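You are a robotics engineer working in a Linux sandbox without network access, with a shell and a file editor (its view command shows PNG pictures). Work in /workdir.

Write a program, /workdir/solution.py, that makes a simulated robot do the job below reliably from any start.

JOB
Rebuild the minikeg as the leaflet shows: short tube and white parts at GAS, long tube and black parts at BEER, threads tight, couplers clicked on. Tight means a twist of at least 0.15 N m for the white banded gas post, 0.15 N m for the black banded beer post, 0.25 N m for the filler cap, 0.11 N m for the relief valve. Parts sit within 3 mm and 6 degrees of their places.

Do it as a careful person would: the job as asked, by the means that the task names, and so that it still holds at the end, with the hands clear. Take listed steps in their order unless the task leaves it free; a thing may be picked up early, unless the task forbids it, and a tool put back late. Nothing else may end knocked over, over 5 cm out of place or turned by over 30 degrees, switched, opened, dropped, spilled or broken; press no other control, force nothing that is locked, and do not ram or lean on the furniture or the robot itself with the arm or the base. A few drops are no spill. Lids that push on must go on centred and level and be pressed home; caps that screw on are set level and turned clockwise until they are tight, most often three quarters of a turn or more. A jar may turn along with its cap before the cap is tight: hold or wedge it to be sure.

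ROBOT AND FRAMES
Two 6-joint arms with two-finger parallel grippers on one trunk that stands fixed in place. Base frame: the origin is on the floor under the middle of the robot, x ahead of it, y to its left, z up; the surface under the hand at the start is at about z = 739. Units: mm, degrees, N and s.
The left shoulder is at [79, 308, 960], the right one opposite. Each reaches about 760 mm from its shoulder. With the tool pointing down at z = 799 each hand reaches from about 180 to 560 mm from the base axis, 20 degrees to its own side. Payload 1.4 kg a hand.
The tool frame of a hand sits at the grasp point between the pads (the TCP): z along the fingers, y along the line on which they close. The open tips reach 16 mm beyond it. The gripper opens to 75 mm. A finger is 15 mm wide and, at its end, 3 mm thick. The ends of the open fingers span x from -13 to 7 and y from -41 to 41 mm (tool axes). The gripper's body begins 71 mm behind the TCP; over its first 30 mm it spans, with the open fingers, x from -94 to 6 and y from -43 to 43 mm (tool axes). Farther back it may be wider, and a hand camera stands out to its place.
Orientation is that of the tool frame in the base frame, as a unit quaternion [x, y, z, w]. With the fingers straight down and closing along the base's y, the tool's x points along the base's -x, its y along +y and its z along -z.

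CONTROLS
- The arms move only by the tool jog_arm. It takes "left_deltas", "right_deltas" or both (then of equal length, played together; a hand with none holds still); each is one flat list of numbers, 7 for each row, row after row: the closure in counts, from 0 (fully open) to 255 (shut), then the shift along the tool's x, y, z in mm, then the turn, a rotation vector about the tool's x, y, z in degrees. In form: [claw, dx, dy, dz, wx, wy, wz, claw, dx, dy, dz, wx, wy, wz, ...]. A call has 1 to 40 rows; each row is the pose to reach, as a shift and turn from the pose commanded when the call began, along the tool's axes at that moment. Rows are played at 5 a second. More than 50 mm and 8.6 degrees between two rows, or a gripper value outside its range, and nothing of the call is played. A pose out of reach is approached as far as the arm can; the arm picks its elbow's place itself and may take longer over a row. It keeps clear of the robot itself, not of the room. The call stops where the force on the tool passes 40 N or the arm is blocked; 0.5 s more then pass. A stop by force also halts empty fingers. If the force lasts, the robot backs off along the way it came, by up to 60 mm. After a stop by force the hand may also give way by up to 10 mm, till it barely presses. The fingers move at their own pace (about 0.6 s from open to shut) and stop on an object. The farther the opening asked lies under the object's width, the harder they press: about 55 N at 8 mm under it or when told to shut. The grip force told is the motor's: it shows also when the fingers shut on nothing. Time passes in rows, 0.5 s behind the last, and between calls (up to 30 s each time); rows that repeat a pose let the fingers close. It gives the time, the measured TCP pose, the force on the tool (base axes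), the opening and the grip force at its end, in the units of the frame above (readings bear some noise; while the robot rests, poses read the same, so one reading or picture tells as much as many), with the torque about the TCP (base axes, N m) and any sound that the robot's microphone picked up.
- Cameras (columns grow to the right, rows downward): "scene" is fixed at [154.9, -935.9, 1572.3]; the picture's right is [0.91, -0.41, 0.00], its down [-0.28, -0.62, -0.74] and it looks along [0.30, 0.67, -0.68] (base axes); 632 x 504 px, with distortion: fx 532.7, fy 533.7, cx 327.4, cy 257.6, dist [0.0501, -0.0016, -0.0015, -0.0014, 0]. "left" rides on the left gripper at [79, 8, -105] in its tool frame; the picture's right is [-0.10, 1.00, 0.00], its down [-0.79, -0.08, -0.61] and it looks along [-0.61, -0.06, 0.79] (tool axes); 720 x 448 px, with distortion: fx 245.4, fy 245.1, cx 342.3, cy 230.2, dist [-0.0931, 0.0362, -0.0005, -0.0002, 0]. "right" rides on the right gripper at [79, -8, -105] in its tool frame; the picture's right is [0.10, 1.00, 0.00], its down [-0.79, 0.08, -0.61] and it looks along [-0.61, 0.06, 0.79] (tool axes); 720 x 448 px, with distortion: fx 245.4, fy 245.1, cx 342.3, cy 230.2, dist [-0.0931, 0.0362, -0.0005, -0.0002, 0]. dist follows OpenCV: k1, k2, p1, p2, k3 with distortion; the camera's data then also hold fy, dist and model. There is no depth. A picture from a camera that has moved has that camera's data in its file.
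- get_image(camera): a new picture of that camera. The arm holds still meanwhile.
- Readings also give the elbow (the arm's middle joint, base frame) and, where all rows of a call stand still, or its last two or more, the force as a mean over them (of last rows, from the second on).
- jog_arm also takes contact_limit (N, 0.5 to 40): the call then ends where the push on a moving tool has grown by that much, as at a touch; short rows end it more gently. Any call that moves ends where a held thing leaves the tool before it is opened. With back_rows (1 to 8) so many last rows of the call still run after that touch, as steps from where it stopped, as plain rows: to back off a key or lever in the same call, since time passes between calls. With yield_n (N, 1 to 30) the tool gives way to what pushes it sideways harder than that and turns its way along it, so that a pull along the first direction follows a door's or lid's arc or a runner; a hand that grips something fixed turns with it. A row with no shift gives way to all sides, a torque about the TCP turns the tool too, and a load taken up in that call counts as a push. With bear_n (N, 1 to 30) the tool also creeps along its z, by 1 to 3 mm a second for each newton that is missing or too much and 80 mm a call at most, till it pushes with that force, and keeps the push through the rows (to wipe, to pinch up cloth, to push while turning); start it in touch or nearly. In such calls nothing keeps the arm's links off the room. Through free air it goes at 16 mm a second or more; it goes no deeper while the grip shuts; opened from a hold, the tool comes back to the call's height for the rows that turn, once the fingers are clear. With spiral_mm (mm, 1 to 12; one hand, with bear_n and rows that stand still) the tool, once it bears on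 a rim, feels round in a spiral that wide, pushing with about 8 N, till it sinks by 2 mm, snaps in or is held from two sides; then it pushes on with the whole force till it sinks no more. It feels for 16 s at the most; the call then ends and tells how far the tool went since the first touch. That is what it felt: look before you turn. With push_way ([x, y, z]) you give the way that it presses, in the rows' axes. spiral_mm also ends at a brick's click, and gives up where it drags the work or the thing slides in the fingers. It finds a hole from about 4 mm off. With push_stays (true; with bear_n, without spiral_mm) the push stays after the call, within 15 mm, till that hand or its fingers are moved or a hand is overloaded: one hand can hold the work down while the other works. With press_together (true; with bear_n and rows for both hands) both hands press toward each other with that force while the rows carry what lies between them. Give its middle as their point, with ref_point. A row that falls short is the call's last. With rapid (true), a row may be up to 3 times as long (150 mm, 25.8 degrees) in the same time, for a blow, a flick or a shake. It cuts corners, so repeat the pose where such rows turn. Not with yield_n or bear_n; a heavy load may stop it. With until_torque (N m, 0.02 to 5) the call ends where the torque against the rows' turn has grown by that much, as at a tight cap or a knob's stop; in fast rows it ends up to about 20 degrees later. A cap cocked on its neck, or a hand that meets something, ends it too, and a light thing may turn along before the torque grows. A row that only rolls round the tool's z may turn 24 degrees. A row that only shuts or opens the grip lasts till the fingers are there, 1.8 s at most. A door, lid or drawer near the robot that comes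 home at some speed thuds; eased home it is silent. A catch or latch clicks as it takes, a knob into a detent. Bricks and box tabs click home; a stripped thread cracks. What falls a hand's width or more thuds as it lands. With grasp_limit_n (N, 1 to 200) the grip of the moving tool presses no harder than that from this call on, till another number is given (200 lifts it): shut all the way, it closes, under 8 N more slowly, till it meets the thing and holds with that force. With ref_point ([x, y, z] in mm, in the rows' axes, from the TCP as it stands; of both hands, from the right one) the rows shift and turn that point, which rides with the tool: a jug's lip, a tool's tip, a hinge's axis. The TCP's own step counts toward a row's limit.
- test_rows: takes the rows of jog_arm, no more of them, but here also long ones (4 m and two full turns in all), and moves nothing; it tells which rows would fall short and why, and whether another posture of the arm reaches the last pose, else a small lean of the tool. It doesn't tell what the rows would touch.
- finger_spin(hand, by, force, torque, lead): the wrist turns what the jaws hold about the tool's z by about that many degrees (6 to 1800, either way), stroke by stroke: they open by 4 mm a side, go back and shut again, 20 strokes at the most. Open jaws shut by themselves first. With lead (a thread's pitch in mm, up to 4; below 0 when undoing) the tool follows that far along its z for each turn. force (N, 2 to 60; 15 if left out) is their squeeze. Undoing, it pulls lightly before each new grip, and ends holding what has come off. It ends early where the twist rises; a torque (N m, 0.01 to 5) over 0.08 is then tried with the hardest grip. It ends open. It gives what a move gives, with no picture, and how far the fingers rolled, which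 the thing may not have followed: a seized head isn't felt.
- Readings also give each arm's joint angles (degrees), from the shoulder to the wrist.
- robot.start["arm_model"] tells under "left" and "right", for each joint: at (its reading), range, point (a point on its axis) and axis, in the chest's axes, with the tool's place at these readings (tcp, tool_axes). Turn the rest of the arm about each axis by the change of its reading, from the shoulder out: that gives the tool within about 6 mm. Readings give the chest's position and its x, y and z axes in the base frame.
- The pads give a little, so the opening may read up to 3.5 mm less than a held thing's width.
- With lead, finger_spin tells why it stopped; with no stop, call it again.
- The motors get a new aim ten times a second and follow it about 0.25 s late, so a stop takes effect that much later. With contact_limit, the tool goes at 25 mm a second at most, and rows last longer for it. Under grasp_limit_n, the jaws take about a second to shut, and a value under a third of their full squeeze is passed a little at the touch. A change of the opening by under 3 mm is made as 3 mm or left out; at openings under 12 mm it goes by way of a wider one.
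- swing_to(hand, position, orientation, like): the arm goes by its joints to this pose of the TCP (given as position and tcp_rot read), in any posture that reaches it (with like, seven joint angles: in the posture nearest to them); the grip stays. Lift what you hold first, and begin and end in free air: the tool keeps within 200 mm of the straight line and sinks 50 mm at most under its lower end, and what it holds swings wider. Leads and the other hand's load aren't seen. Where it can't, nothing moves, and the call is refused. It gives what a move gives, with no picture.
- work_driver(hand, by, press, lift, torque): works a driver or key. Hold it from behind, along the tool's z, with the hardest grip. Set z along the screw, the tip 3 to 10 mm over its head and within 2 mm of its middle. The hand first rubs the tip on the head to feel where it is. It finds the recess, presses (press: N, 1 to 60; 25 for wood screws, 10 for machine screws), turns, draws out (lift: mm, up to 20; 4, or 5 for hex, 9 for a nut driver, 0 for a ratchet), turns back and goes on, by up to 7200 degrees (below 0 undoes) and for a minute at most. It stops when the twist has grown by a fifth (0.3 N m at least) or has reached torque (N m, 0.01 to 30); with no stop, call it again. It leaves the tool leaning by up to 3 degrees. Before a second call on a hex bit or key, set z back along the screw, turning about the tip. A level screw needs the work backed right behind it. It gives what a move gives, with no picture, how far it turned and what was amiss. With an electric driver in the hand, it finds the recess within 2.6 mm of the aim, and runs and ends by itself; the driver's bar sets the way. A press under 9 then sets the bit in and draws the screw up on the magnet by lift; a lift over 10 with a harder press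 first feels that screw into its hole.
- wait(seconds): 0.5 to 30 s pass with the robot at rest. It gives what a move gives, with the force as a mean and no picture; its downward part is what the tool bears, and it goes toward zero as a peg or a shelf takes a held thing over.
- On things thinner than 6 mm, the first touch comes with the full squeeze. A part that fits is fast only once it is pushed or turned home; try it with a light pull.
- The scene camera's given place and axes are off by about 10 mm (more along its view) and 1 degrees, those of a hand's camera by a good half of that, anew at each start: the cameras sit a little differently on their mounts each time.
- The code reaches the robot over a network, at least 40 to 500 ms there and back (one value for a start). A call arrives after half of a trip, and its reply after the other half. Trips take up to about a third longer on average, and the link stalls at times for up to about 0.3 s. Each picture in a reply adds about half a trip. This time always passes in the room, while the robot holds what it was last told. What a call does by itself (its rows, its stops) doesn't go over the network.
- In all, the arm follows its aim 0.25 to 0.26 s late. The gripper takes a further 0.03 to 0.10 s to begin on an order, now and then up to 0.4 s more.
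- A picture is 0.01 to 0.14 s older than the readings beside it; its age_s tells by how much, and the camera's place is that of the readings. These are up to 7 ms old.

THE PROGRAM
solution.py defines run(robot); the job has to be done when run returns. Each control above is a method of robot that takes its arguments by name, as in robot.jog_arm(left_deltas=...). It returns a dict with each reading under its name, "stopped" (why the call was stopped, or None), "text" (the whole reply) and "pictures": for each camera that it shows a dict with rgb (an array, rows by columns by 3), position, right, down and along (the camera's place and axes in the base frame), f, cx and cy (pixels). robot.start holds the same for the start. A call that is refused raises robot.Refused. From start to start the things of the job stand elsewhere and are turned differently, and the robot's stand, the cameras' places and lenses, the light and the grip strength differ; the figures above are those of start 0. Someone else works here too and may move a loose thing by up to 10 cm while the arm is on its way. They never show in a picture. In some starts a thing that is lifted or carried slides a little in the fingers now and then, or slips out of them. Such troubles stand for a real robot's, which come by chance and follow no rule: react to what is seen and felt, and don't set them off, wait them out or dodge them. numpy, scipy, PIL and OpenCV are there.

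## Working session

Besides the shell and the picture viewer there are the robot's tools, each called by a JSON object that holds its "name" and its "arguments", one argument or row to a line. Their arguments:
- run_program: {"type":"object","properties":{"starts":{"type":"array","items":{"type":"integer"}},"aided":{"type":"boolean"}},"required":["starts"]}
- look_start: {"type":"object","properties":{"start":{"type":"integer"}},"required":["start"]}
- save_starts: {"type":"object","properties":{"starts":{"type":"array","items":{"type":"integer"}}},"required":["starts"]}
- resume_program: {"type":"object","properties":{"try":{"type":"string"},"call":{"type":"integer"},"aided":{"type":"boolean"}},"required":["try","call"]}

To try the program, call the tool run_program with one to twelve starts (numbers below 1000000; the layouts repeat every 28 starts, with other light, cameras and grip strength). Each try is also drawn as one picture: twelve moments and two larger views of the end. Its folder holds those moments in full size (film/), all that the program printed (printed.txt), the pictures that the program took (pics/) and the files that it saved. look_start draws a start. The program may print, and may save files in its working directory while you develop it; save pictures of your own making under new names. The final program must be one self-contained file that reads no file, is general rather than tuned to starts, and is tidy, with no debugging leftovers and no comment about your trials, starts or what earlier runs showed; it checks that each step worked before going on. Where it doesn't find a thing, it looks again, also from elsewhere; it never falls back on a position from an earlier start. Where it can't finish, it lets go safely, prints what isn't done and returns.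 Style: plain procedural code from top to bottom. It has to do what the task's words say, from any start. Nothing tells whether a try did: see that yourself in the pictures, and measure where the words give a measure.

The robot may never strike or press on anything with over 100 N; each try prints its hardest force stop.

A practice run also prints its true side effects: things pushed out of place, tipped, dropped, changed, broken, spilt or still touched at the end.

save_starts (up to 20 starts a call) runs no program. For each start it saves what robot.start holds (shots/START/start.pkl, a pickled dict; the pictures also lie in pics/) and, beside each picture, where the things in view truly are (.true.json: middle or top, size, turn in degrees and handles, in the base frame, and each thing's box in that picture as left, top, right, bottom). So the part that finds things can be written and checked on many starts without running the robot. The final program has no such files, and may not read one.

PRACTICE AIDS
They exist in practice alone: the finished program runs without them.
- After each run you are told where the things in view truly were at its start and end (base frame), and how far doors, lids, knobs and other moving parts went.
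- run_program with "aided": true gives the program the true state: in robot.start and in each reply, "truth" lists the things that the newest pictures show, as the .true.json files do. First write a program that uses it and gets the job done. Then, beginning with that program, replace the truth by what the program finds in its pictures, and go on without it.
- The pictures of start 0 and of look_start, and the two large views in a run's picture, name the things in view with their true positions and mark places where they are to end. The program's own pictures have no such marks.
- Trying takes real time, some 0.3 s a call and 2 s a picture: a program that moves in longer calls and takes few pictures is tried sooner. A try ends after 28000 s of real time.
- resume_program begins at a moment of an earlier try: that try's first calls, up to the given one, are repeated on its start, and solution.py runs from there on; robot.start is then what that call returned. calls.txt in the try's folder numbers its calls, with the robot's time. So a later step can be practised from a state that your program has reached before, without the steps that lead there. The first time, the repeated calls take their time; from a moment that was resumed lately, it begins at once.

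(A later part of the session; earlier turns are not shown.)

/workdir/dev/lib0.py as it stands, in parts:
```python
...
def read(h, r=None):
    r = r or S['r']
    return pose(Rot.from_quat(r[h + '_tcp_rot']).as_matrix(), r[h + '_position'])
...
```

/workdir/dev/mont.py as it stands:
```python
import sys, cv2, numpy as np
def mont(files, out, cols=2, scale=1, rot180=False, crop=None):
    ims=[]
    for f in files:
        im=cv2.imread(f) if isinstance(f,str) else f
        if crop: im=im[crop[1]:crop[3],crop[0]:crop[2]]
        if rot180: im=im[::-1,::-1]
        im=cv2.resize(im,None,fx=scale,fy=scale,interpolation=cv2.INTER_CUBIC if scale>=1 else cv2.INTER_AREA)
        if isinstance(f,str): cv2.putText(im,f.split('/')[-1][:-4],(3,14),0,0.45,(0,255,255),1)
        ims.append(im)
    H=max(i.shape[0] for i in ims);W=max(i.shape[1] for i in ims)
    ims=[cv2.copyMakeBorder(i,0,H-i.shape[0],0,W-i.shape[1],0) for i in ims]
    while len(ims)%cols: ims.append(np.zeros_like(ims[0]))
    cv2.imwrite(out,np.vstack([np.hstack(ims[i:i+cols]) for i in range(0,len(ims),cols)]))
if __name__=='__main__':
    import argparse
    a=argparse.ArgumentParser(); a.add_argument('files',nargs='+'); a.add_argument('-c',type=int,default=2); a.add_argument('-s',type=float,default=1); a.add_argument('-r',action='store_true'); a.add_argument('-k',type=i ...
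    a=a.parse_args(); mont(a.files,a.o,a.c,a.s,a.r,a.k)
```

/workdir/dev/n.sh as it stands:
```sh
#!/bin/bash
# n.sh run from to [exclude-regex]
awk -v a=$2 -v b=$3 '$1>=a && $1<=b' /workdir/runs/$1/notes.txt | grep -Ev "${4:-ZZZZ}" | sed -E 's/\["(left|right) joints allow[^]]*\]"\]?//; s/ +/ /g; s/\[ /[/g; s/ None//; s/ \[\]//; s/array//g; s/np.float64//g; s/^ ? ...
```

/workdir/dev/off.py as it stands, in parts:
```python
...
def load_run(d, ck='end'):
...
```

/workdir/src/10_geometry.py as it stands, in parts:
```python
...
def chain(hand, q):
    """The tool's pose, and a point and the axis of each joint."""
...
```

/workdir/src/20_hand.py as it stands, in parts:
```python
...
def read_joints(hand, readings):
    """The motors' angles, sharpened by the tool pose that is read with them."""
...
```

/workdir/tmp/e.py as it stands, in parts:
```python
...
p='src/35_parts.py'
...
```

{"name": "run_program", "arguments": {
  "starts": [0,1,2,4,5,6,7,8,9,10,11,12],
  "aided": true
}}

```text
start 0: the program ran to its end; ended at 65 s after 47 calls; force stops 0; side effects: none; picture: runs/034_start0/film.png
truly, at the start (base frame, mm): minikeg middle [308.0, -129.0, 815.0], turned -174.0 degrees; short gas tube middle [618.0, 175.0, 744.0], turned 110.0 degrees; poppet valve middle [291.0, 188.0, 752.0], turned -104.0 degrees; long beer tube middle [542.0, 202.0, 810.0], turned -81.0 degrees; poppet valve middle [626.0, 143.0, 752.0], turned 164.0 degrees; sealing ring middle [599.0, -226.0, 743.0], turned 83.0 degrees; white banded gas post middle [470.0, -13.0, 752.0], turned -159.0 degrees; gas coupler middle [398.0, -272.0, 753.0], turned 159.0 degrees; black banded beer post middle [464.0, 301.0, 752.0], turned -51.0 degrees; beer coupler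 middle [355.0, -378.0, 753.0], turned -87.0 degrees; filler cap middle [476.0, -119.0, 753.0], turned -103.0 degrees; relief valve middle [618.0, -48.0, 749.0], turned -91.0 degrees; parts block middle [424.0, 135.0, 748.0], turned -93.0 degrees; tube rack middle [548.0, 171.0, 757.0], turned -81.0 degrees
truly, at the end (base frame, mm): minikeg middle [308.0, -129.0, 815.0], turned -174.0 degrees; short gas tube middle [618.0, 175.0, 744.0], turned 110.0 degrees; poppet valve middle [291.0, 188.0, 752.0], turned -104.0 degrees; long beer tube middle [542.0, 202.0, 810.0], turned -81.0 degrees; poppet valve middle [626.0, 143.0, 752.0], turned 164.0 degrees; sealing ring middle [599.0, -226.0, 743.0], turned 83.0 degrees; gas coupler middle [398.0, -272.0, 753.0], turned 159.0 degrees; black banded beer post middle [464.0, 301.0, 752.0], turned -51.0 degrees; beer coupler middle [355.0, -378.0, 753.0], turned -87.0 degrees; filler cap middle [476.0, -119.0, 753.0], turned -103.0 degrees; relief valve middle [618.0, -48.0, 749.0], turned -91.0 degrees; leaflet middle [645.0, -525.0, 872.0], turned -86.0 degrees
Giving up: stopped on the way: stopped in row 7 (left hand): the arm was blocked; the commanded pose is now the measured one
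Not done: short tube, long tube, gas poppet, beer poppet, gas post, beer post, ring, cap, valve, gas coupler, beer coupler
cpu 4 real 75 calls 47

start 1: the simulator could not run this start; take another

start 2: the simulator could not run this start; take another

start 4: the program ran to its end; ended at 1718 s after 763 calls; force stops 0; side effects: none; picture: runs/034_start4/film.png
truly, at the start (base frame, mm): minikeg middle [319.0, 79.0, 818.0], turned -178.0 degrees; short gas tube middle [587.0, 134.0, 768.0], turned 70.0 degrees; poppet valve middle [546.0, 57.0, 756.0], turned -76.0 degrees; long beer tube middle [473.0, 363.0, 813.0], turned -69.0 degrees; poppet valve middle [576.0, 70.0, 756.0], turned 87.0 degrees; sealing ring middle [255.0, -87.0, 746.0], turned 152.0 degrees; white banded gas post middle [447.0, 153.0, 755.0], turned -133.0 degrees; gas coupler middle [435.0, -174.0, 756.0], turned -6.0 degrees; black banded beer post middle [187.0, 10.0, 755.0], turned -20.0 degrees; beer coupler middle [371.0, -296.0, 756.0], turned -163.0 degrees; filler cap middle [348.0, -189.0, 756.0], turned -153.0 degrees; relief valve middle [300.0, -77.0, 753.0], turned -157.0 degrees; parts block middle [366.0, 288.0, 751.0], turned -89.0 degrees; tube rack middle [484.0, 333.0, 760.0], turned -69.0 degrees
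truly, at the end (base frame, mm): minikeg middle [320.0, 78.0, 818.0], turned -178.0 degrees; sealing ring middle [321.0, 43.0, 876.0], turned 133.0 degrees; white banded gas post middle [367.0, 108.0, 893.0], turned 74.0 degrees; gas coupler middle [367.0, 108.0, 927.0], turned 83.0 degrees; black banded beer post middle [271.0, 105.0, 893.0], turned 165.0 degrees; beer coupler middle [271.0, 105.0, 927.0], turned -47.0 degrees; filler cap middle [321.0, 42.0, 894.0], turned -123.0 degrees; relief valve middle [321.0, 42.0, 916.0], turned -152.0 degrees; parts block middle [366.0, 288.0, 751.0], turned -89.0 degrees; tube rack middle [484.0, 333.0, 760.0], turned -69.0 degrees
Setback: out of reach for the left arm
The keg is rebuilt.
cpu 385 real 3396 calls 763

start 5: the simulator could not run this start; take another

start 6: the program ran to its end; ended at 2314 s after 943 calls; force stops 1, the hardest at 40 N; side effects: none; picture: runs/034_start6/film.png
truly, at the start (base frame, mm): minikeg middle [344.0, -79.0, 812.0], turned 111.0 degrees; short gas tube middle [570.0, 8.0, 762.0], turned 16.0 degrees; poppet valve middle [486.0, -11.0, 749.0], turned -137.0 degrees; long beer tube middle [478.0, 216.0, 807.0], turned -89.0 degrees; poppet valve middle [270.0, 286.0, 749.0], turned 18.0 degrees; sealing ring middle [247.0, -296.0, 740.0], turned 80.0 degrees; white banded gas post middle [626.0, 195.0, 748.0], turned 25.0 degrees; gas coupler middle [541.0, -96.0, 749.0], turned 36.0 degrees; black banded beer post middle [401.0, 335.0, 748.0], turned -53.0 degrees; beer coupler middle [414.0, -350.0, 749.0], turned -12.0 degrees; filler cap middle [416.0, -424.0, 750.0], turned -83.0 degrees; relief valve middle [200.0, 252.0, 746.0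], turned -6.0 degrees; parts block middle [368.0, 180.0, 745.0], turned -91.0 degrees; tube rack middle [479.0, 184.0, 754.0], turned -89.0 degrees
truly, at the end (base frame, mm): minikeg middle [344.0, -78.0, 812.0], turned 111.0 degrees; sealing ring middle [311.0, -91.0, 870.0], turned 29.0 degrees; filler cap middle [311.0, -92.0, 888.0], turned 15.0 degrees; relief valve middle [311.0, -92.0, 909.0], turned -156.0 degrees; parts block middle [368.0, 180.0, 745.0], turned -91.0 degrees; tube rack middle [479.0, 184.0, 754.0], turned -89.0 degrees
Setback: stopped on the way: stopped in row 4 (left hand): the held thing left the tool; the commanded pose is now the measured one
Setback: stopped on the way: stopped in row 6 (left hand): the force on the tool passed its limit at 40 N (the readings are from after the stop); the commanded pose is now the measured one
Setback: the fingers missed the valve
Setback: the valve slipped out
The keg is rebuilt.
cpu 407 real 3981 calls 943

start 7: the program did not end by itself; ended at 93 s after 68 calls; force stops 0; side effects: none; picture: runs/034_start7/film.png
truly, at the start (base frame, mm): minikeg middle [315.0, -117.0, 813.0], turned 99.0 degrees; short gas tube middle [558.0, 132.0, 763.0], turned -54.0 degrees; poppet valve middle [180.0, -55.0, 751.0], turned 39.0 degrees; long beer tube middle [478.0, 225.0, 808.0], turned -88.0 degrees; poppet valve middle [235.0, 33.0, 751.0], turned -165.0 degrees; sealing ring middle [247.0, -273.0, 741.0], turned -3.0 degrees; white banded gas post middle [256.0, 189.0, 750.0], turned 112.0 degrees; gas coupler middle [466.0, -261.0, 751.0], turned 141.0 degrees; black banded beer post middle [528.0, -57.0, 750.0], turned -79.0 degrees; beer coupler middle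 [329.0, -464.0, 751.0], turned 178.0 degrees; filler cap middle [331.0, -359.0, 751.0], turned -99.0 degrees; relief valve middle [463.0, -56.0, 748.0], turned 25.0 degrees; parts block middle [370.0, 129.0, 746.0], turned -90.0 degrees; tube rack middle [479.0, 193.0, 755.0], turned -88.0 degrees; leaflet middle [675.0, -296.0, 870.0], turned -88.0 degrees
truly, at the end (base frame, mm): minikeg middle [315.0, -117.0, 813.0], turned 99.0 degrees; short gas tube middle [558.0, 132.0, 763.0], turned -54.0 degrees; poppet valve middle [180.0, -55.0, 751.0], turned 39.0 degrees; long beer tube middle [478.0, 225.0, 808.0], turned -88.0 degrees; poppet valve middle [235.0, 33.0, 751.0], turned -165.0 degrees; sealing ring middle [247.0, -273.0, 741.0], turned -3.0 degrees; white banded gas post middle [256.0, 189.0, 750.0], turned 112.0 degrees; gas coupler middle [466.0, -261.0, 751.0], turned 141.0 degrees; black banded beer post middle [528.0, -57.0, 750.0], turned -79.0 degrees; beer coupler middle [329.0, -464.0, 751.0], turned 178.0 degrees; filler cap middle [331.0, -359.0, 751.0], turned -99.0 degrees; relief valve middle [463.0, -56.0, 748.0], turned 25.0 degrees

start 8: the simulator could not run this start; take another

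start 9: the program did not end by itself; ended at 107 s after 66 calls; force stops 0; side effects: none; picture: runs/034_start9/film.png
truly, at the start (base frame, mm): minikeg middle [388.0, -60.0, 811.0], turned 84.0 degrees; short gas tube middle [687.0, 81.0, 761.0], turned -46.0 degrees; poppet valve middle [462.0, 276.0, 749.0], turned -155.0 degrees; long beer tube middle [539.0, 216.0, 806.0], turned -103.0 degrees; poppet valve middle [621.0, 119.0, 749.0], turned 127.0 degrees; sealing ring middle [320.0, -245.0, 739.0], turned 64.0 degrees; white banded gas post middle [287.0, 87.0, 748.0], turned -31.0 degrees; gas coupler middle [584.0, -111.0, 749.0], turned 148.0 degrees; black banded beer post middle [282.0, 251.0, 748.0], turned -20.0 degrees; beer coupler middle [534.0, -298.0, 749.0], turned 160.0 degrees; filler cap middle [578.0, -203.0, 749.0], turned 59.0 degrees; relief valve middle [598.0, 66.0, 745.0], turned 46.0 degrees; parts block middle [434.0, 184.0, 744.0], turned -88.0 degrees; tube rack middle [531.0, 185.0, 753.0], turned -103.0 degrees
truly, at the end (base frame, mm): minikeg middle [388.0, -60.0, 811.0], turned 84.0 degrees; short gas tube middle [687.0, 81.0, 761.0], turned -46.0 degrees; poppet valve middle [462.0, 276.0, 749.0], turned -155.0 degrees; long beer tube middle [539.0, 216.0, 806.0], turned -103.0 degrees; poppet valve middle [621.0, 119.0, 749.0], turned 127.0 degrees; sealing ring middle [320.0, -245.0, 739.0], turned 64.0 degrees; white banded gas post middle [287.0, 87.0, 748.0], turned -31.0 degrees; gas coupler middle [584.0, -111.0, 749.0], turned 148.0 degrees; black banded beer post middle [282.0, 251.0, 748.0], turned -20.0 degrees; filler cap middle [578.0, -203.0, 749.0], turned 59.0 degrees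; relief valve middle [598.0, 66.0, 745.0], turned 46.0 degrees; leaflet middle [749.0, -391.0, 868.0], turned -86.0 degrees; parts block middle [434.0, 184.0, 744.0], turned -88.0 degrees

start 10: the simulator could not run this start; take another

start 11: the program ran to its end; ended at 1863 s after 860 calls; force stops 0; side effects: kh relief on the floor; picture: runs/034_start11/film.png
truly, at the start (base frame, mm): minikeg middle [412.0, -186.0, 820.0], turned -22.0 degrees; short gas tube middle [685.0, -44.0, 770.0], turned -4.0 degrees; poppet valve middle [622.0, -134.0, 758.0], turned 40.0 degrees; long beer tube middle [731.0, 71.0, 815.0], turned -79.0 degrees; poppet valve middle [677.0, -74.0, 758.0], turned -8.0 degrees; sealing ring middle [516.0, -587.0, 748.0], turned 122.0 degrees; white banded gas post middle [479.0, -28.0, 757.0], turned 78.0 degrees; gas coupler middle [555.0, -255.0, 758.0], turned 100.0 degrees; black banded beer post middle [390.0, 118.0, 757.0], turned -149.0 degrees; beer coupler middle [444.0, -439.0, 758.0], turned 111.0 degrees; filler cap middle [530.0, -460.0, 758.0], turned 138.0 degrees; relief valve middle [568.0, 122.0, 754.0], turned -38.0 degrees; parts block middle [517.0, 87.0, 753.0], turned -97.0 degrees
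truly, at the end (base frame, mm): minikeg middle [411.0, -185.0, 820.0], turned -23.0 degrees; sealing ring middle [424.0, -152.0, 878.0], turned -153.0 degrees; white banded gas post middle [356.0, -192.0, 895.0], turned -177.0 degrees; gas coupler middle [555.0, -255.0, 758.0], turned 100.0 degrees; black banded beer post middle [445.0, -229.0, 895.0], turned 48.0 degrees; beer coupler middle [444.0, -439.0, 758.0], turned 111.0 degrees; filler cap middle [425.0, -151.0, 896.0], turned -180.0 degrees; relief valve middle [275.0, -61.0, 15.0], turned -170.0 degrees
Setback: the valve isn't where it was
Setback: stopped on the way: stopped in row 2 (left hand): the arm was blocked; the commanded pose is now the measured one
Setback: stopped on the way: stopped in row 3 (left hand): the arm was blocked; the commanded pose is now the measured one
Setback: stopped on the way: stopped in row 3 (left hand): the arm was blocked (forearm on something outside); the commanded pose is now the measured one
Setback: stopped on the way: stopped in row 5 (left hand): the arm was blocked (forearm on something outside); the commanded pose is now the measured one
Setback: the valve isn't to be seen
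Giving up: the valve isn't to be seen
Not done: valve, gas coupler, beer coupler
cpu 469 real 3351 calls 860

start 12: the program ran to its end; ended at 462 s after 241 calls; force stops 7, the hardest at 48 N; side effects: none; picture: runs/034_start12/film.png
truly, at the start (base frame, mm): minikeg middle [397.0, -38.0, 811.0], turned 170.0 degrees; short gas tube middle [438.0, 77.0, 761.0], turned 150.0 degrees; poppet valve middle [592.0, 61.0, 748.0], turned -133.0 degrees; long beer tube middle [716.0, 241.0, 806.0], turned -114.0 degrees; poppet valve middle [380.0, 99.0, 748.0], turned -112.0 degrees; sealing ring middle [346.0, -360.0, 739.0], turned 51.0 degrees; white banded gas post middle [591.0, -32.0, 747.0], turned -20.0 degrees; gas coupler middle [496.0, -262.0, 748.0], turned -40.0 degrees; black banded beer post middle [398.0, 241.0, 747.0], turned -58.0 degrees; beer coupler middle [457.0, -392.0, 748.0], turned 70.0 degrees; filler cap middle [366.0, -248.0, 749.0], turned -149.0 degrees; relief valve middle [458.0, 366.0, 745.0], turned 54.0 degrees; parts block middle [487.0, 221.0, 744.0], turned -96.0 degrees
truly, at the end (base frame, mm): minikeg middle [397.0, -38.0, 811.0], turned 170.0 degrees; short gas tube middle [449.0, -18.0, 855.0], turned -132.0 degrees; poppet valve middle [592.0, 61.0, 748.0], turned -133.0 degrees; long beer tube middle [716.0, 241.0, 806.0], turned -114.0 degrees; poppet valve middle [380.0, 99.0, 748.0], turned -112.0 degrees; sealing ring middle [346.0, -360.0, 739.0], turned 51.0 degrees; white banded gas post middle [591.0, -32.0, 747.0], turned -20.0 degrees; gas coupler middle [496.0, -262.0, 748.0], turned -40.0 degrees; black banded beer post middle [398.0, 241.0, 747.0], turned -58.0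 degrees; beer coupler middle [457.0, -392.0, 748.0], turned 70.0 degrees; filler cap middle [366.0, -248.0, 749.0], turned -149.0 degrees; relief valve middle [458.0, 366.0, 745.0], turned 54.0 degrees; end board middle [259.0, -1029.0, 781.0], turned -6.0 degrees; side rail middle [389.0, -1081.0, 765.0], turned -96.0 degrees; end board middle [255.0, -1071.0, 781.0], turned -6.0 degrees; long board rack middle [429.0, -1085.0, 746.0], turned -96.0 degrees
Setback: the fingers missed the long tube
Setback: the fingers missed the long tube
Setback: the fingers missed the long tube
Setback: the fingers missed the long tube
Setback: the fingers missed the long tube
Setback: the fingers missed the long tube
Giving up: the fingers missed the long tube
The hands aren't parked: stopped on the way: stopped in row 3 (right hand): the force on the tool passed its limit at 48 N (the readings are from after the stop); the commanded pose is now the measured one
Not done: long tube, gas poppet, beer poppet, gas post, beer post, ring, cap, valve, gas coupler, beer coupler
cpu 182 real 1142 calls 241
```

```bash
cd /workdir; ls runs | grep 034; ls runs/034_start7 runs/034_start1 2>&1 | head -20; tail -3 runs/034_start7/printed.txt; cat /sys/fs/cgroup/memory.events /sys/fs/cgroup/memory.max /sys/fs/cgroup/memory.peak 2>/dev/null; free -m; df -h /workdir | tail -1; du -sh runs; dmesg 2>/dev/null | tail -3
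```

```text
034_start0
034_start1
034_start10
034_start11
034_start12
034_start2
034_start4
034_start5
034_start6
034_start7
034_start8
034_start9
runs/034_start1:
notes.txt
pics
printed.txt
solution.py

runs/034_start7:
calls.txt
film
film.png
notes.txt
pics
printed.txt
solution.py
               total        used        free      shared  buff/cache   available
Mem:            3984         302        3747          13         116        3681
Swap:              0           0           0
/dev/vda        252G  3.3G   78G   4% /
1.7G	runs
```

```bash
cd /workdir && for r in 6 11 12; do echo == $r; dev/n.sh 034_start$r 0 999 | grep -E "PLAN|TROUBLE|survey [0-9]|MAP|RELOC|no way|park both" | sed -E "s/[()',]//g" | cut -c1-120 | head -34; done; dev/n.sh 034_start4 0 999 | grep -B6 TROUBLE
```

```text
== 6
68 survey 31 []
68 MAP ring 2 cap 3 beer co 6 beer po 5 gas pos 3 valve 2 gas cou 3 short t 4 gas pop 2 long tu 4 beer po 5
68 PLAN short tube left [30 0] 5.7 left [30 0] 5.7
106 PLAN long tube left [30 0] 5.4 left [30 0] 5.4
163 PLAN gas poppet right [0 0] 4.3 right [0 0] 4.3
200 PLAN beer poppet left [0 0] 4.5 left [0 0] 4.5
236 PLAN gas post None np.int640 inf left [118. 5. 0. -0. -0. 1.] 7.6
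254 PLAN gas post right [-48 12] 7.6 right [-48 12] 7.6
333 PLAN beer post None np.int640 inf left [-99. -6. 1. 0. -0. -0.] 5.7
353 PLAN beer post left [-48 0] 5.7 left [-48 0] 5.7
367 TROUBLE stopped on the way: stopped in row 4 left hand: the held thing left the tool; the commanded pose is now the 
405 survey 16 [beer post] [[412. 384. 747.]
407 TROUBLE stopped on the way: stopped in row 6 left hand: the force on the tool passed its limit at 40 N the readings 
443 survey 15 [[532. -103. 751.]
444 survey 15 [[533. -97. 751.]
444 PLAN beer post left [-55 0] 6.0 left [-55 0] 6.0
532 PLAN ring right [0 0] 7.4 right [0 0] 7.4
564 PLAN cap right [0 0] 3.3 right [0 0] 3.3
649 PLAN valve right [-62 0] 41.8 left [-102. -3. -0. 1. 1. -1.] 7.8
665 TROUBLE the fingers missed the valve
671 PLAN valve None np.int640 inf left [-20. -2. 2. 0. 6. -0.] 7.0
682 TROUBLE the valve slipped out
720 survey 16 []
720 PLAN valve right [-48 0] 10.1 right [-48 0] 10.1
804 PLAN gas coupler None np.int640 inf right [108. -2. 1. 0. 1. -1.] 7.4
823 PLAN gas coupler left [-55 12] 7.4 left [-55 12] 7.4
873 PLAN beer coupler None np.int640 inf right [77. 0. -1. 0. -0. 1.] 6.5
891 PLAN beer coupler right [-55 0] 6.5 right [-55 0] 6.5
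== 11
66 survey 30 [long tube] [[549. 134. 763.]
85 survey 38 [long tube] [[549. 134. 763.]
132 survey 60 []
132 MAP ring 4 cap 3 beer co 1 beer po 3 gas pos 1 valve 2 gas cou 1 gas pop 5 long tu 3 beer po 5 short t 3
132 PLAN short tube right [50 0] 7.9 right [50 0] 7.9
168 PLAN long tube left [65 0] 9.0 left [65 0] 9.0
204 PLAN gas poppet right [30 0] 6.3 right [30 0] 6.3
238 PLAN beer poppet right [50 0] 8.0 right [50 0] 8.0
270 PLAN gas post left [-55 0] 7.1 left [-55 0] 7.1
308 park both
359 PLAN beer post right [-48 0] 5.6 right [-48 0] 5.6
446 PLAN ring right [0 0] 8.1 right [0 0] 8.1
478 PLAN cap right [15 0] 4.3 right [15 0] 4.3
567 PLAN valve right [-42 0] 21.5 left [3. 10. 0. 3. 6. -0.] 6.5
585 PLAN valve right [-42 0] 6.5 right [-42 0] 6.5
589 TROUBLE the valve isnt where it was
628 survey 16 [valve] [[448. -440. 804.]
643 TROUBLE stopped on the way: stopped in row 2 left hand: the arm was blocked; the commanded pose is now the measured 
648 TROUBLE stopped on the way: stopped in row 3 left hand: the arm was blocked; the commanded pose is now the measured 
686 survey 16 [valve] [[547. -241. 766.]
692 TROUBLE stopped on the way: stopped in row 3 left hand: the arm was blocked forearm on something outside; the comman
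729 survey 16 [valve] [[538. -264. 804.]
749 TROUBLE stopped on the way: stopped in row 5 left hand: the arm was blocked forearm on something outside; the comman
788 survey 16 [valve] [[534. -258. 804.]
805 survey 24 [valve] [[438. -438. 804.]
855 survey 48 [valve] [[532. -258. 804.]
855 TROUBLE the valve isnt to be seen
== 12
64 survey 29 [long tube] [[714. -564. 873.]
78 survey 35 [[298. -685. 742.]]
78 MAP ring 2 cap 2 beer co 2 valve 3 beer po 2 gas cou 2 gas pos 3 short t 1 gas pop 2 beer po 2 long tu 1008
78 PLAN short tube left [30 0] 6.4 left [30 0] 6.4
115 PLAN long tube None np.int640 inf right [129. -8. -1. -1. 1. 2.] 8.3
131 TROUBLE the fingers missed the long tube
136 PLAN long tube None np.int640 inf right [103. 5. -1. 1. -1. 0.] 6.8
149 TROUBLE the fingers missed the long tube
154 PLAN long tube None np.int640 inf right [113. 0. -0. -0. 0. -1.] 6.7
169 TROUBLE the fingers missed the long tube
174 PLAN long tube None np.int640 inf right [119. 2. 1. -1. -0. -0.] 7.3
189 TROUBLE the fingers missed the long tube
195 park both
198 PLAN long tube None np.int640 inf right [109. 4. 2. 1. 1. -1.] 7.2
209 TROUBLE the fingers missed the long tube
215 park both
218 PLAN long tube None np.int640 inf right [128. 3. -2. 1. 0. -2.] 8.1
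233 TROUBLE the fingers missed the long tube
239 park both
69 CHECKPOINT survey
69 MAP cap 2 ring 1 beer co 3 gas cou 2 gas pos 2 beer po 1 valve 1 long tu 1 short t 1 gas pop 1 beer po 2
69 PLAN short tube ('left', ([15, 0]), (5.4)) ('left', ([15, 0]), (5.4))
72 pick fit short tube 38.90 [-3.07 -2.25 -0.18 -0.31 0.01 -0. ]
75 pick fit short tube 40.48 [-0.79 2.26 0.14 0.01 -0.08 0. ]
80 at grasp [1.24 -0.11 0.71 -0.17 0.04 0.1 ] width 12.60
80 TROUBLE out of reach for the left arm
```

```bash
cd /workdir && export OMP_NUM_THREADS=1; cat > dev/st.py <<'E'
exec(open('/workdir/dev/off.py').read())
for run in sys.argv[1:]:
    L=load_run(run)
    for c in L['calls']:
        r=c['r']
        if r.get('stopped'):
            h='left' if 'left hand' in r['stopped'] else 'right'; q=read_joints(h,r); T,p,a=chain(h,q)
            print(run,c['n'],r['clock'],h,q.round().astype(int),'tcp',T[:3,3].round(),'elbow',p[2].round(),'wrist',p[3].round(),'F',r[h+'_force'],r['stopped'][28:75])
E
python3 dev/st.py 034_start0 034_start6 034_start11; ls runs/034_start0/film; python3 - <<'E'
import cv2,numpy as np
ims=[cv2.imread('/workdir/shots/%d/pics/000_scene.png'%s) for s in (0,6,11,12)]
cv2.imwrite('/workdir/tmp/a.png',np.vstack([np.hstack(ims[:2]),np.hstack(ims[2:])]))
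E
```

```text
034_start0 40 56.3 left [ 28  34  60  65  13 -58] tcp [ 515.  462. 1001.] elbow [ 208.  380. 1179.] wrist [ 426.  499. 1222.] F [-0.2, -0.5, -1.0] : the arm was blocked; the commanded pose is no
034_start0 43 59.6 left [ 31  25  70  68  10 -46] tcp [ 450.  468. 1007.] elbow [ 173.  368. 1199.] wrist [ 385.  498. 1238.] F [-9.0, -5.2, -3.8] : the arm was blocked; the commanded pose is no
034_start6 322 789.4 right [ 32  23  96  57 -11 -84] tcp [ 389. -108.  896.] elbow [ 163. -235. 1204.] wrist [ 370. -105. 1141.] F [-0.8, 0.2, -0.3] ): the torque grew by the amount asked; the com
034_start6 367 881.0 left [ -1  11 140 -17  -2 -20] tcp [441. 285. 832.] elbow [ 132.  299. 1219.] wrist [ 301.  296. 1032.] F [1.4, 1.1, 0.1] : the held thing left the tool; the commanded p
034_start6 407 981.3 left [41 23 72 76 14 -7] tcp [ 366.  507. 1001.] elbow [ 154.  383. 1202.] wrist [ 342.  547. 1239.] F [2.8, 0.7, 1.6] : the force on the tool passed its limit at 40 
034_start6 520 1275.4 left [-48  37  74  60  -6 -47] tcp [344. -34. 896.] elbow [ 180.  169. 1172.] wrist [ 349.  -15. 1140.] F [0.1, -0.1, 0.3] : the torque grew by the amount asked; the comm
034_start6 637 1577.1 right [ 43  12 108  54 -10 -69] tcp [309. -85. 907.] elbow [ 113. -251. 1219.] wrist [ 292.  -85. 1152.] F [-0.3, -0.3, -0.3] ): the torque grew by the amount asked; the com
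034_start6 682 1668.1 left [-13  30 126  50   4  -5] tcp [218. 246. 793.] elbow [ 207.  266. 1189.] wrist [360. 230. 991.] F [0.0, -0.6, -3.1] : the held thing left the tool; the commanded p
034_start6 793 1964.3 right [ 43  10 104  57  -9 -60] tcp [309. -86. 929.] elbow [ 108. -255. 1220.] wrist [ 291.  -87. 1174.] F [-0.4, 0.6, 1.0] ): the torque grew by the amount asked; the com
034_start11 347 760.4 right [ 23  11 110  53  -7 -62] tcp [ 359. -195.  903.] elbow [ 123. -274. 1220.] wrist [ 346. -181. 1147.] F [-0.4, 0.4, 1.7] ): the torque grew by the amount asked; the com
034_start11 434 959.5 right [ 13  27  88  63  -8 -86] tcp [ 449. -230.  903.] elbow [ 196. -269. 1195.] wrist [ 438. -214. 1148.] F [-1.3, 0.7, -0.3] ): the torque grew by the amount asked; the com
034_start11 557 1239.3 right [ 25  27  85  61  -6 -59] tcp [ 427. -153.  915.] elbow [ 187. -242. 1195.] wrist [ 414. -138. 1160.] F [-0.8, 0.4, 0.3] ): the torque grew by the amount asked; the com
034_start11 643 1417.1 left [ 46  -4 103  71   1  -6] tcp [239. 472. 998.] elbow [  61.  301. 1223.] wrist [ 237.  482. 1242.] F [-0.2, 0.6, 1.1] : the arm was blocked; the commanded pose is no
034_start11 648 1423.9 left [ 43  -1 103  71   4 -17] tcp [266. 458. 990.] elbow [  71.  311. 1224.] wrist [ 256.  482. 1233.] F [0.0, -2.2, -1.4] : the arm was blocked; the commanded pose is no
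034_start11 692 1506.6 left [ 46  -5 104  71  -1  -1] tcp [ 229.  481. 1000.] elbow [  59.  299. 1223.] wrist [ 233.  481. 1244.] F [-1.1, -0.8, 1.4] : the arm was blocked (forearm on something out
034_start11 749 1613.0 left [32 15 91 64 16  3] tcp [372. 442. 968.] elbow [ 135.  347. 1215.] wrist [ 350.  480. 1207.] F [4.6, -0.5, 4.2] : the arm was blocked (forearm on something out
00_0s.png
01_1s.png
02_6s.png
03_17s.png
04_25s.png
05_32s.png
06_37s.png
07_43s.png
08_49s.png
09_60s.png
10_65s.png
11_65s.png
```

View /workdir/tmp/a.png

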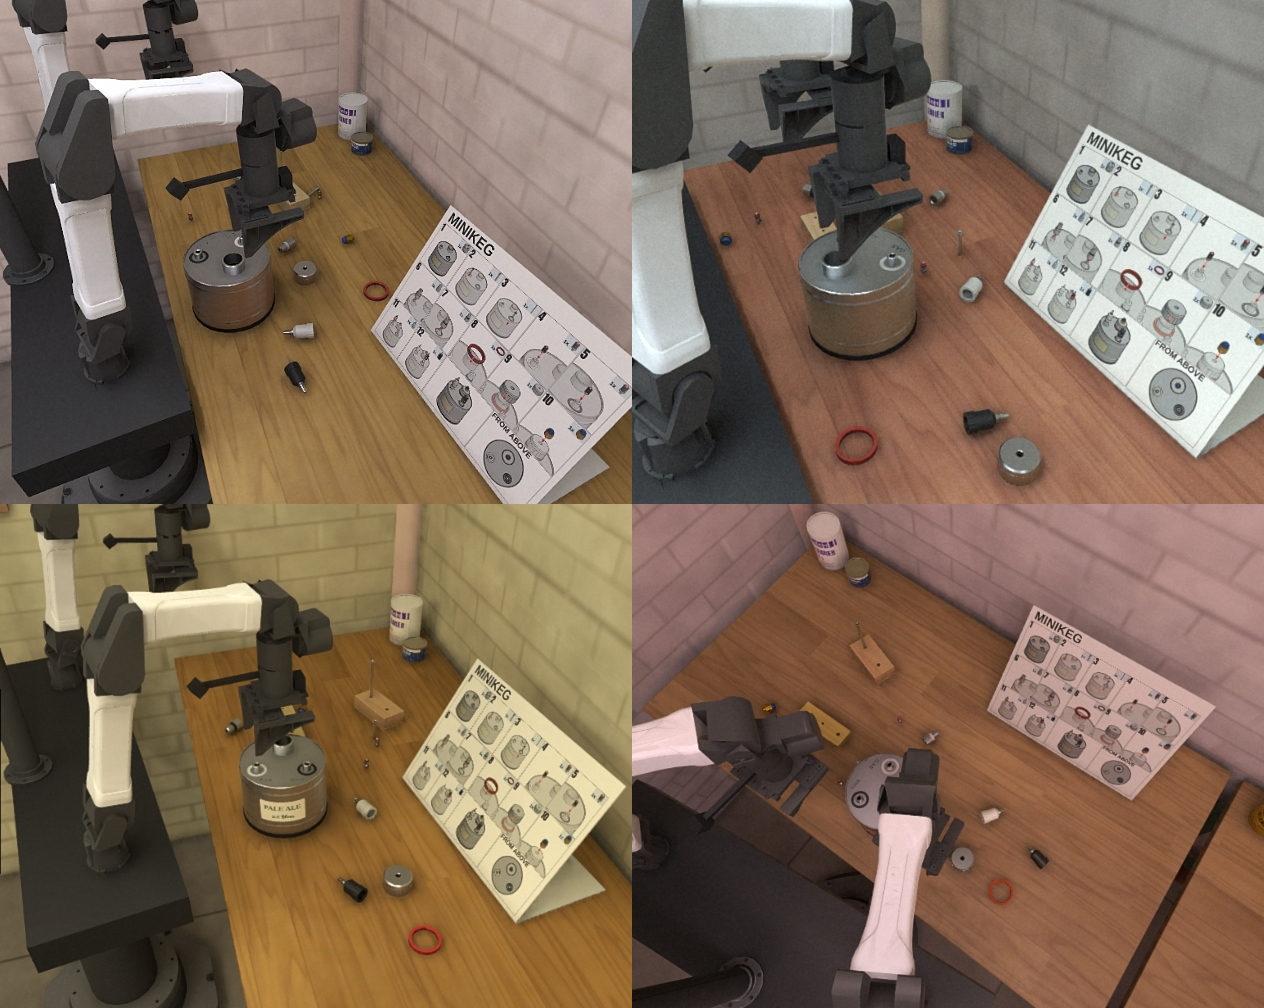

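```bash
cd /workdir && ls && wc -l src/*.py dev/*.py && cat dev/mk.sh && cat src/10_geometry.py src/20_hand.py
```

```text
__pycache__
dev
pics
runs
shots
solution.py
src
start0
tmp
   151 src/10_geometry.py
    96 src/20_hand.py
   146 src/30_edges.py
   118 src/35_parts.py
   138 src/40_keg.py
   301 src/50_motion.py
   150 src/60_survey.py
   297 src/65_find.py
    67 src/68_close.py
   293 src/70_pick.py
   252 src/80_place.py
    97 src/90_job.py
    70 dev/ba.py
    28 dev/c1.py
    33 dev/c2.py
     5 dev/d1.py
    13 dev/d10.py
    20 dev/d2.py
    13 dev/d3.py
    30 dev/d4.py
    26 dev/d5.py
    16 dev/d6.py
    12 dev/d7.py
     8 dev/d8.py
    11 dev/d9.py
    15 dev/e1.py
    23 dev/e2.py
    24 dev/e3.py
    11 dev/e4.py
    24 dev/e5.py
    12 dev/e6.py
    24 dev/e7.py
     4 dev/ed.py
    60 dev/f1.py
    36 dev/fitk.py
    14 dev/fr.py
    10 dev/h0.py
    16 dev/h1.py
    72 dev/h2.py
     5 dev/h3.py
    10 dev/h4.py
    15 dev/h5.py
    12 dev/h6.py
   101 dev/harness.py
    36 dev/k1.py
    44 dev/k2.py
   122 dev/lib0.py
     5 dev/m1.py
     7 dev/m2.py
    15 dev/m3.py
    16 dev/m4.py
    10 dev/m5.py
    12 dev/m6.py
    24 dev/m7.py
    16 dev/m8.py
     1 dev/m9.py
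    18 dev/mont.py
    17 dev/n1.py
    68 dev/off.py
    12 dev/p1.py
    29 dev/p2.py
    13 dev/p3.py
    25 dev/p4.py
    11 dev/p5.py
    16 dev/plot.py
     5 dev/q.py
    16 dev/r1.py
     6 dev/r2.py
    13 dev/s1.py
    21 dev/s2.py
    35 dev/s3.py
     8 dev/st.py
    10 dev/t1.py
    11 dev/v1.py
    17 dev/v2.py
    18 dev/v3.py
    15 dev/v4.py
    16 dev/v5.py
    17 dev/v6.py
    10 dev/vf.py
  3614 total
#!/bin/bash
# usage: mk.sh main.py
cd /workdir; cat src/*.py dev/harness.py $1 > solution.py; python3 -m py_compile solution.py && wc -l solution.py
import itertools

import cv2
import numpy as np
from scipy.spatial import ConvexHull
from scipy.spatial.transform import Rotation

HANDS = ("left", "right")
OTHER = {"left": "right", "right": "left"}
MIRROR = {"left": -1, "right": 1}
X, Y, Z = np.eye(3)
RANDOM = np.random.default_rng(0)


# ---------------------------------------------------------------- geometry

def unit(v):
    v = np.asarray(v, float)
    return v / (np.linalg.norm(v, axis=-1, keepdims=True) + 1e-12)


def norm(v):
    return np.linalg.norm(v, axis=-1)


def cos_sin(degrees):
    return np.cos(np.radians(degrees)), np.sin(np.radians(degrees))


def rx(degrees):
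    c, s = cos_sin(degrees)
    return np.array([[1, 0, 0], [0, c, -s], [0, s, c]])


def ry(degrees):
    c, s = cos_sin(degrees)
    return np.array([[c, 0, s], [0, 1, 0], [-s, 0, c]])


def rz(degrees):
    c, s = cos_sin(degrees)
    return np.array([[c, -s, 0], [s, c, 0], [0, 0, 1]])


def pose(R=np.eye(3), p=(0, 0, 0)):
    T = np.eye(4)
    T[:3, :3], T[:3, 3] = R, p
    return T


def shift(p):
    return pose(p=p)


def inverse(T):
    return pose(T[:3, :3].T, -T[:3, :3].T @ T[:3, 3])


def apply(T, points):
    return np.asarray(points, float) @ T[:3, :3].T + T[:3, 3]


def from_step(step):
    """The pose for a shift in mm and a rotation vector in degrees."""
    return pose(cv2.Rodrigues(np.radians(np.asarray(step[3:], float)))[0], step[:3])


def to_step(T):
    return np.r_[T[:3, 3], Rotation.from_matrix(T[:3, :3]).as_rotvec(degrees=True)]


def heading(v):
    return np.degrees(np.arctan2(v[1], v[0]))


def angle(a, b):
    return np.degrees(np.arccos(np.clip(unit(a) @ unit(b), -1, 1)))


def wrap(degrees):
    return (degrees + 180) % 360 - 180


def turn_onto(a, b):
    """The least rotation that takes direction a to direction b."""
    return from_step(np.r_[0, 0, 0, unit(np.cross(a, b)) * angle(a, b)])[:3, :3]


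def corners(xs, ys, zs):
    return np.array(list(itertools.product(xs, ys, zs)), float)


# ---------------------------------------------------------------- kinematics

# Joint angles are counted as on the right arm; the left arm is its mirror image.
ARM_BASE = {"left": np.array([60, 300, 960.0]), "right": np.array([60, -300, 960.0])}
SHOULDER, UPPER_ARM, FOREARM, FOREARM_BEND, WRIST = 20.0, 264.0, 252.24, 13.76, 74.0
WRIST_TO_TCP = np.array([44.0, 0.0, 166.4])
JOINT_MIN = np.array([-120, -45, 26, -88, -80, -118.0])
JOINT_MAX = np.array([120, 118, 172, 88, 80, 118.0])
LINK_WEIGHTS = np.array([14.4, 9.6, 4.6, 3.9, 6.9])


def chain(hand, q):
    """The tool's pose, and a point and the axis of each joint."""
    base = rz(q[0])
    shoulder = ARM_BASE[hand] + base[:, 0] * SHOULDER
    elbow = shoulder + base @ ry(q[1])[:, 2] * UPPER_ARM
    wrist = elbow + base @ ry(q[1] + q[2] - FOREARM_BEND)[:, 2] * FOREARM
    link = base @ ry(q[1] + q[2] + q[3])
    cuff = wrist + link[:, 2] * WRIST
    R = link @ rx(q[4]) @ rz(q[5])
    points = np.array([ARM_BASE[hand], shoulder, elbow, wrist, cuff, cuff])
    axes = np.array([Z, base[:, 1], base[:, 1], base[:, 1], link[:, 0], R[:, 2]])
    return pose(R, cuff + R @ WRIST_TO_TCP), points, axes


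def forward(hand, q):
    return chain(hand, q)[0]


def within_limits(q, margin):
    return np.all(q > JOINT_MIN + margin) and np.all(q < JOINT_MAX - margin)


def solve(hand, T):
    """Joint angles for a tool pose, or None if the arm is too short."""
    cuff = T[:3, 3] - T[:3, :3] @ WRIST_TO_TCP - ARM_BASE[hand]
    q1 = heading(cuff)
    R = rz(-q1) @ T[:3, :3]
    pitch = np.degrees(np.arctan2(R[0, 2], R[2, 2])) % 360
    q5 = np.degrees(np.arcsin(np.clip(-R[1, 2], -1, 1)))
    q6 = heading((ry(pitch) @ rx(q5)).T @ R[:, 0])
    c, s = cos_sin(pitch)
    out, up = np.hypot(*cuff[:2]) - SHOULDER - WRIST * s, cuff[2] - WRIST * c
    cosine = (out ** 2 + up ** 2 - UPPER_ARM ** 2 - FOREARM ** 2) / (2 * UPPER_ARM * FOREARM)
    if abs(cosine) >= 1:
        return None
    bend = np.arccos(cosine)
    q2 = np.degrees(np.arctan2(out, up) - np.arctan2(FOREARM * np.sin(bend), UPPER_ARM + FOREARM * cosine))
    q3 = np.degrees(bend) + FOREARM_BEND
    return np.array([q1, q2, q3, pitch - q2 - q3, q5, q6])


def gravity_torque(hand, q):
    T, points, axes = chain(hand, q)
    middles = np.vstack([(points[1:4] + points[2:5]) / 2, points[4] + np.outer([30, 80], T[:3, 2])])
    arms = middles[None] - points[:, None]
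    lever = arms[..., 0] * axes[:, 1:2] - arms[..., 1] * axes[:, 0:1]
    return np.triu(lever, -1) @ LINK_WEIGHTS / 1000


# ---------------------------------------------------------------- the hands and where they truly are

CAMERA_MOUNT = {"left": from_step([78.93, 7.53, -103.81, -28.44, -31.41, 91.75]),
                "right": from_step([78.15, -6.80, -104.14, -30.55, -27.73, 81.10])}
# Sections through a finger in tool axes: z, front x, back x, thickness.
FINGER = np.array([[16.3, 4.3, -10.8, 3.4], [6.3, 4.7, -19.8, 4.9], [-3.7, 5.1, -26.5, 6.2], [-13.7, 5.6, -32.9, 7.9],
                   [-23.7, 6.0, -39.3, 11.8], [-33.7, 6.4, -45.9, 15.4], [-43.7, 6.8, -53.2, 19.2], [-53.7, 7.2, -70.0, 22.6]])
# An arm's errors, six numbers each: joint offsets, joint sag per N m, the step of its foot, the step of its camera.
ERROR_MEAN = np.array([[0, 0, 0, 2.2, 0, 0], [0, 0.04, 0.1, 0.3, 0.3, 0], [0] * 6, [0] * 6])
ERROR_SPREAD = np.array([[1, 1, 1, 2, 2, 2.5], [0.001, 0.02, 0.08, 0.3, 0.3, 0.001], [3, 3, 3, 0.5, 1, 0.01],
                         [3.5, 3.5, 7.5, 0.45, 0.45, 0.45]])
errors = {hand: ERROR_MEAN.copy() for hand in HANDS}


def tool_at(hand, q, error=None):
    """Where the tool truly is when the motors read q."""
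    offset, sag, foot, _ = errors[hand] if error is None else error
    return shift(ARM_BASE[hand]) @ from_step(foot) @ shift(-ARM_BASE[hand]) @ forward(hand, q + offset + sag * gravity_torque(hand, q))


def joints_for(hand, T, margin=6.0):
    """What the motors read when the tool truly is at T, or None if that is out of reach."""
    offset, sag, foot, _ = errors[hand]
    q = solve(hand, shift(ARM_BASE[hand]) @ inverse(from_step(foot)) @ shift(-ARM_BASE[hand]) @ T)
    if q is None or not within_limits(q, margin - 8):
        return None
    q = q - offset - sag * gravity_torque(hand, q - offset)
    return q if within_limits(q, margin) else None


def mount(hand, error=None):
    return CAMERA_MOUNT[hand] @ from_step((errors[hand] if error is None else error)[3])


def finger_piece(first, last, side):
    return np.vstack([corners((front, back), (0, side * thick), [z]) for z, front, back, thick in FINGER[first:last + 1]])


# Convex pieces of a hand: the side of the finger that they ride on (0: none), and their corners.
HAND_PIECES = [(side, piece) for side in (-1, 1) for piece in
               (finger_piece(0, 3, side), finger_piece(3, 7, side), corners((-94, 8), (0, side * 27), (-71, -53)))]
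HAND_PIECES += [(0, corners((-94, 8), (-43, 43), (-101, -60))), (0, corners((-74, -14), (-30, 30), (-200, -101))),
                (0, corners((-14, 76), (-11, 11), (-128, -114))), (0, apply(pose(ry(-38), (87.5, 0, -118)), corners((-11, 11), (-19, 19), (-12, 12))))]
HAND_PLANES = [(side, np.unique(ConvexHull(piece).equations.round(5), axis=0)) for side, piece in HAND_PIECES]


def hand_hulls(tool, gap, margin):
    return [(tool @ shift(Y * side * gap / 2), planes, margin) for side, planes in HAND_PLANES]


def finger_outline(hand, gap):
    """The fingers' edges as the hand's own camera sees them."""
    rows = [line([7.5, MIRROR[hand] * -10 - 8, -60.2], [7.5, MIRROR[hand] * -10 + 8, -60.2], -1, 1.5)] if gap > 70 else []
    for side in (-1, 1):
        z, front, back, thick = FINGER.T
        outer = np.c_[front, side * (gap / 2 + thick), z]
        inner = np.c_[back, side * (gap / 2 + 1.3) + 0 * z, z]
        rows += [line(a, b, -side) for a, b in zip(outer, outer[1:])]
        rows += [line(a, b, side) for a, b in zip(inner, inner[1:-1]) if gap > 30]
        rows.append(line([front[0], side * (gap / 2 + 1.2) - 0.5, z[0]], [front[0], side * (gap / 2 + 1.2) + 0.5, z[0]], -1, 0.3))
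    return np.vstack(rows)


def make_view(name, picture, joints, gaps):
    """A picture together with the arms' state when it was taken."""
    U, _, V = np.linalg.svd(np.c_[picture["right"], picture["down"], picture["along"]])
    view = dict(name=name, rgb=picture["rgb"].astype(np.float32), camera=pose(U @ V, picture["position"]), cylinders=[],
                lens={key: np.asarray(picture[key], float) for key in ("f", "fy", "cx", "cy", "dist")}, q=joints, gap=gaps)
    view["brightness"] = float(np.median(view["rgb"][::8, ::8]))
    return place_view(view)


def place_view(view, margin=1.0):
    """Puts the view's camera and the hands that block it where the calibration says they were."""
    view["hulls"] = []
    for hand in HANDS:
        tool = tool_at(hand, view["q"][hand])
        if hand == view["name"]:
            view["camera"] = tool @ mount(hand)
            view["hulls"] += hand_hulls(tool, view["gap"][hand], margin / 2)[:-2]
        else:
            view["hulls"] += hand_hulls(tool, view["gap"][hand], margin)
    return view


def read_joints(hand, readings):
    """The motors' angles, sharpened by the tool pose that is read with them."""
    a, sign = readings[hand + "_joint angles"], MIRROR[hand]
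    q = np.array([sign * a[0], a[1], a[3], a[4], sign * (a[5] - 90), sign * a[6]])
    T, points, axes = chain(hand, q)
    J = np.r_[np.radians(np.cross(axes, T[:3, 3] - points)).T, axes.T, np.eye(6)]
    turn = Rotation.from_quat(readings[hand + "_tcp_rot"]) * Rotation.from_matrix(T[:3, :3].T)
    miss = np.r_[readings[hand + "_position"] - T[:3, 3], turn.as_rotvec(degrees=True), np.zeros(6)]
    return q + np.linalg.lstsq(J, miss, rcond=None)[0]
```

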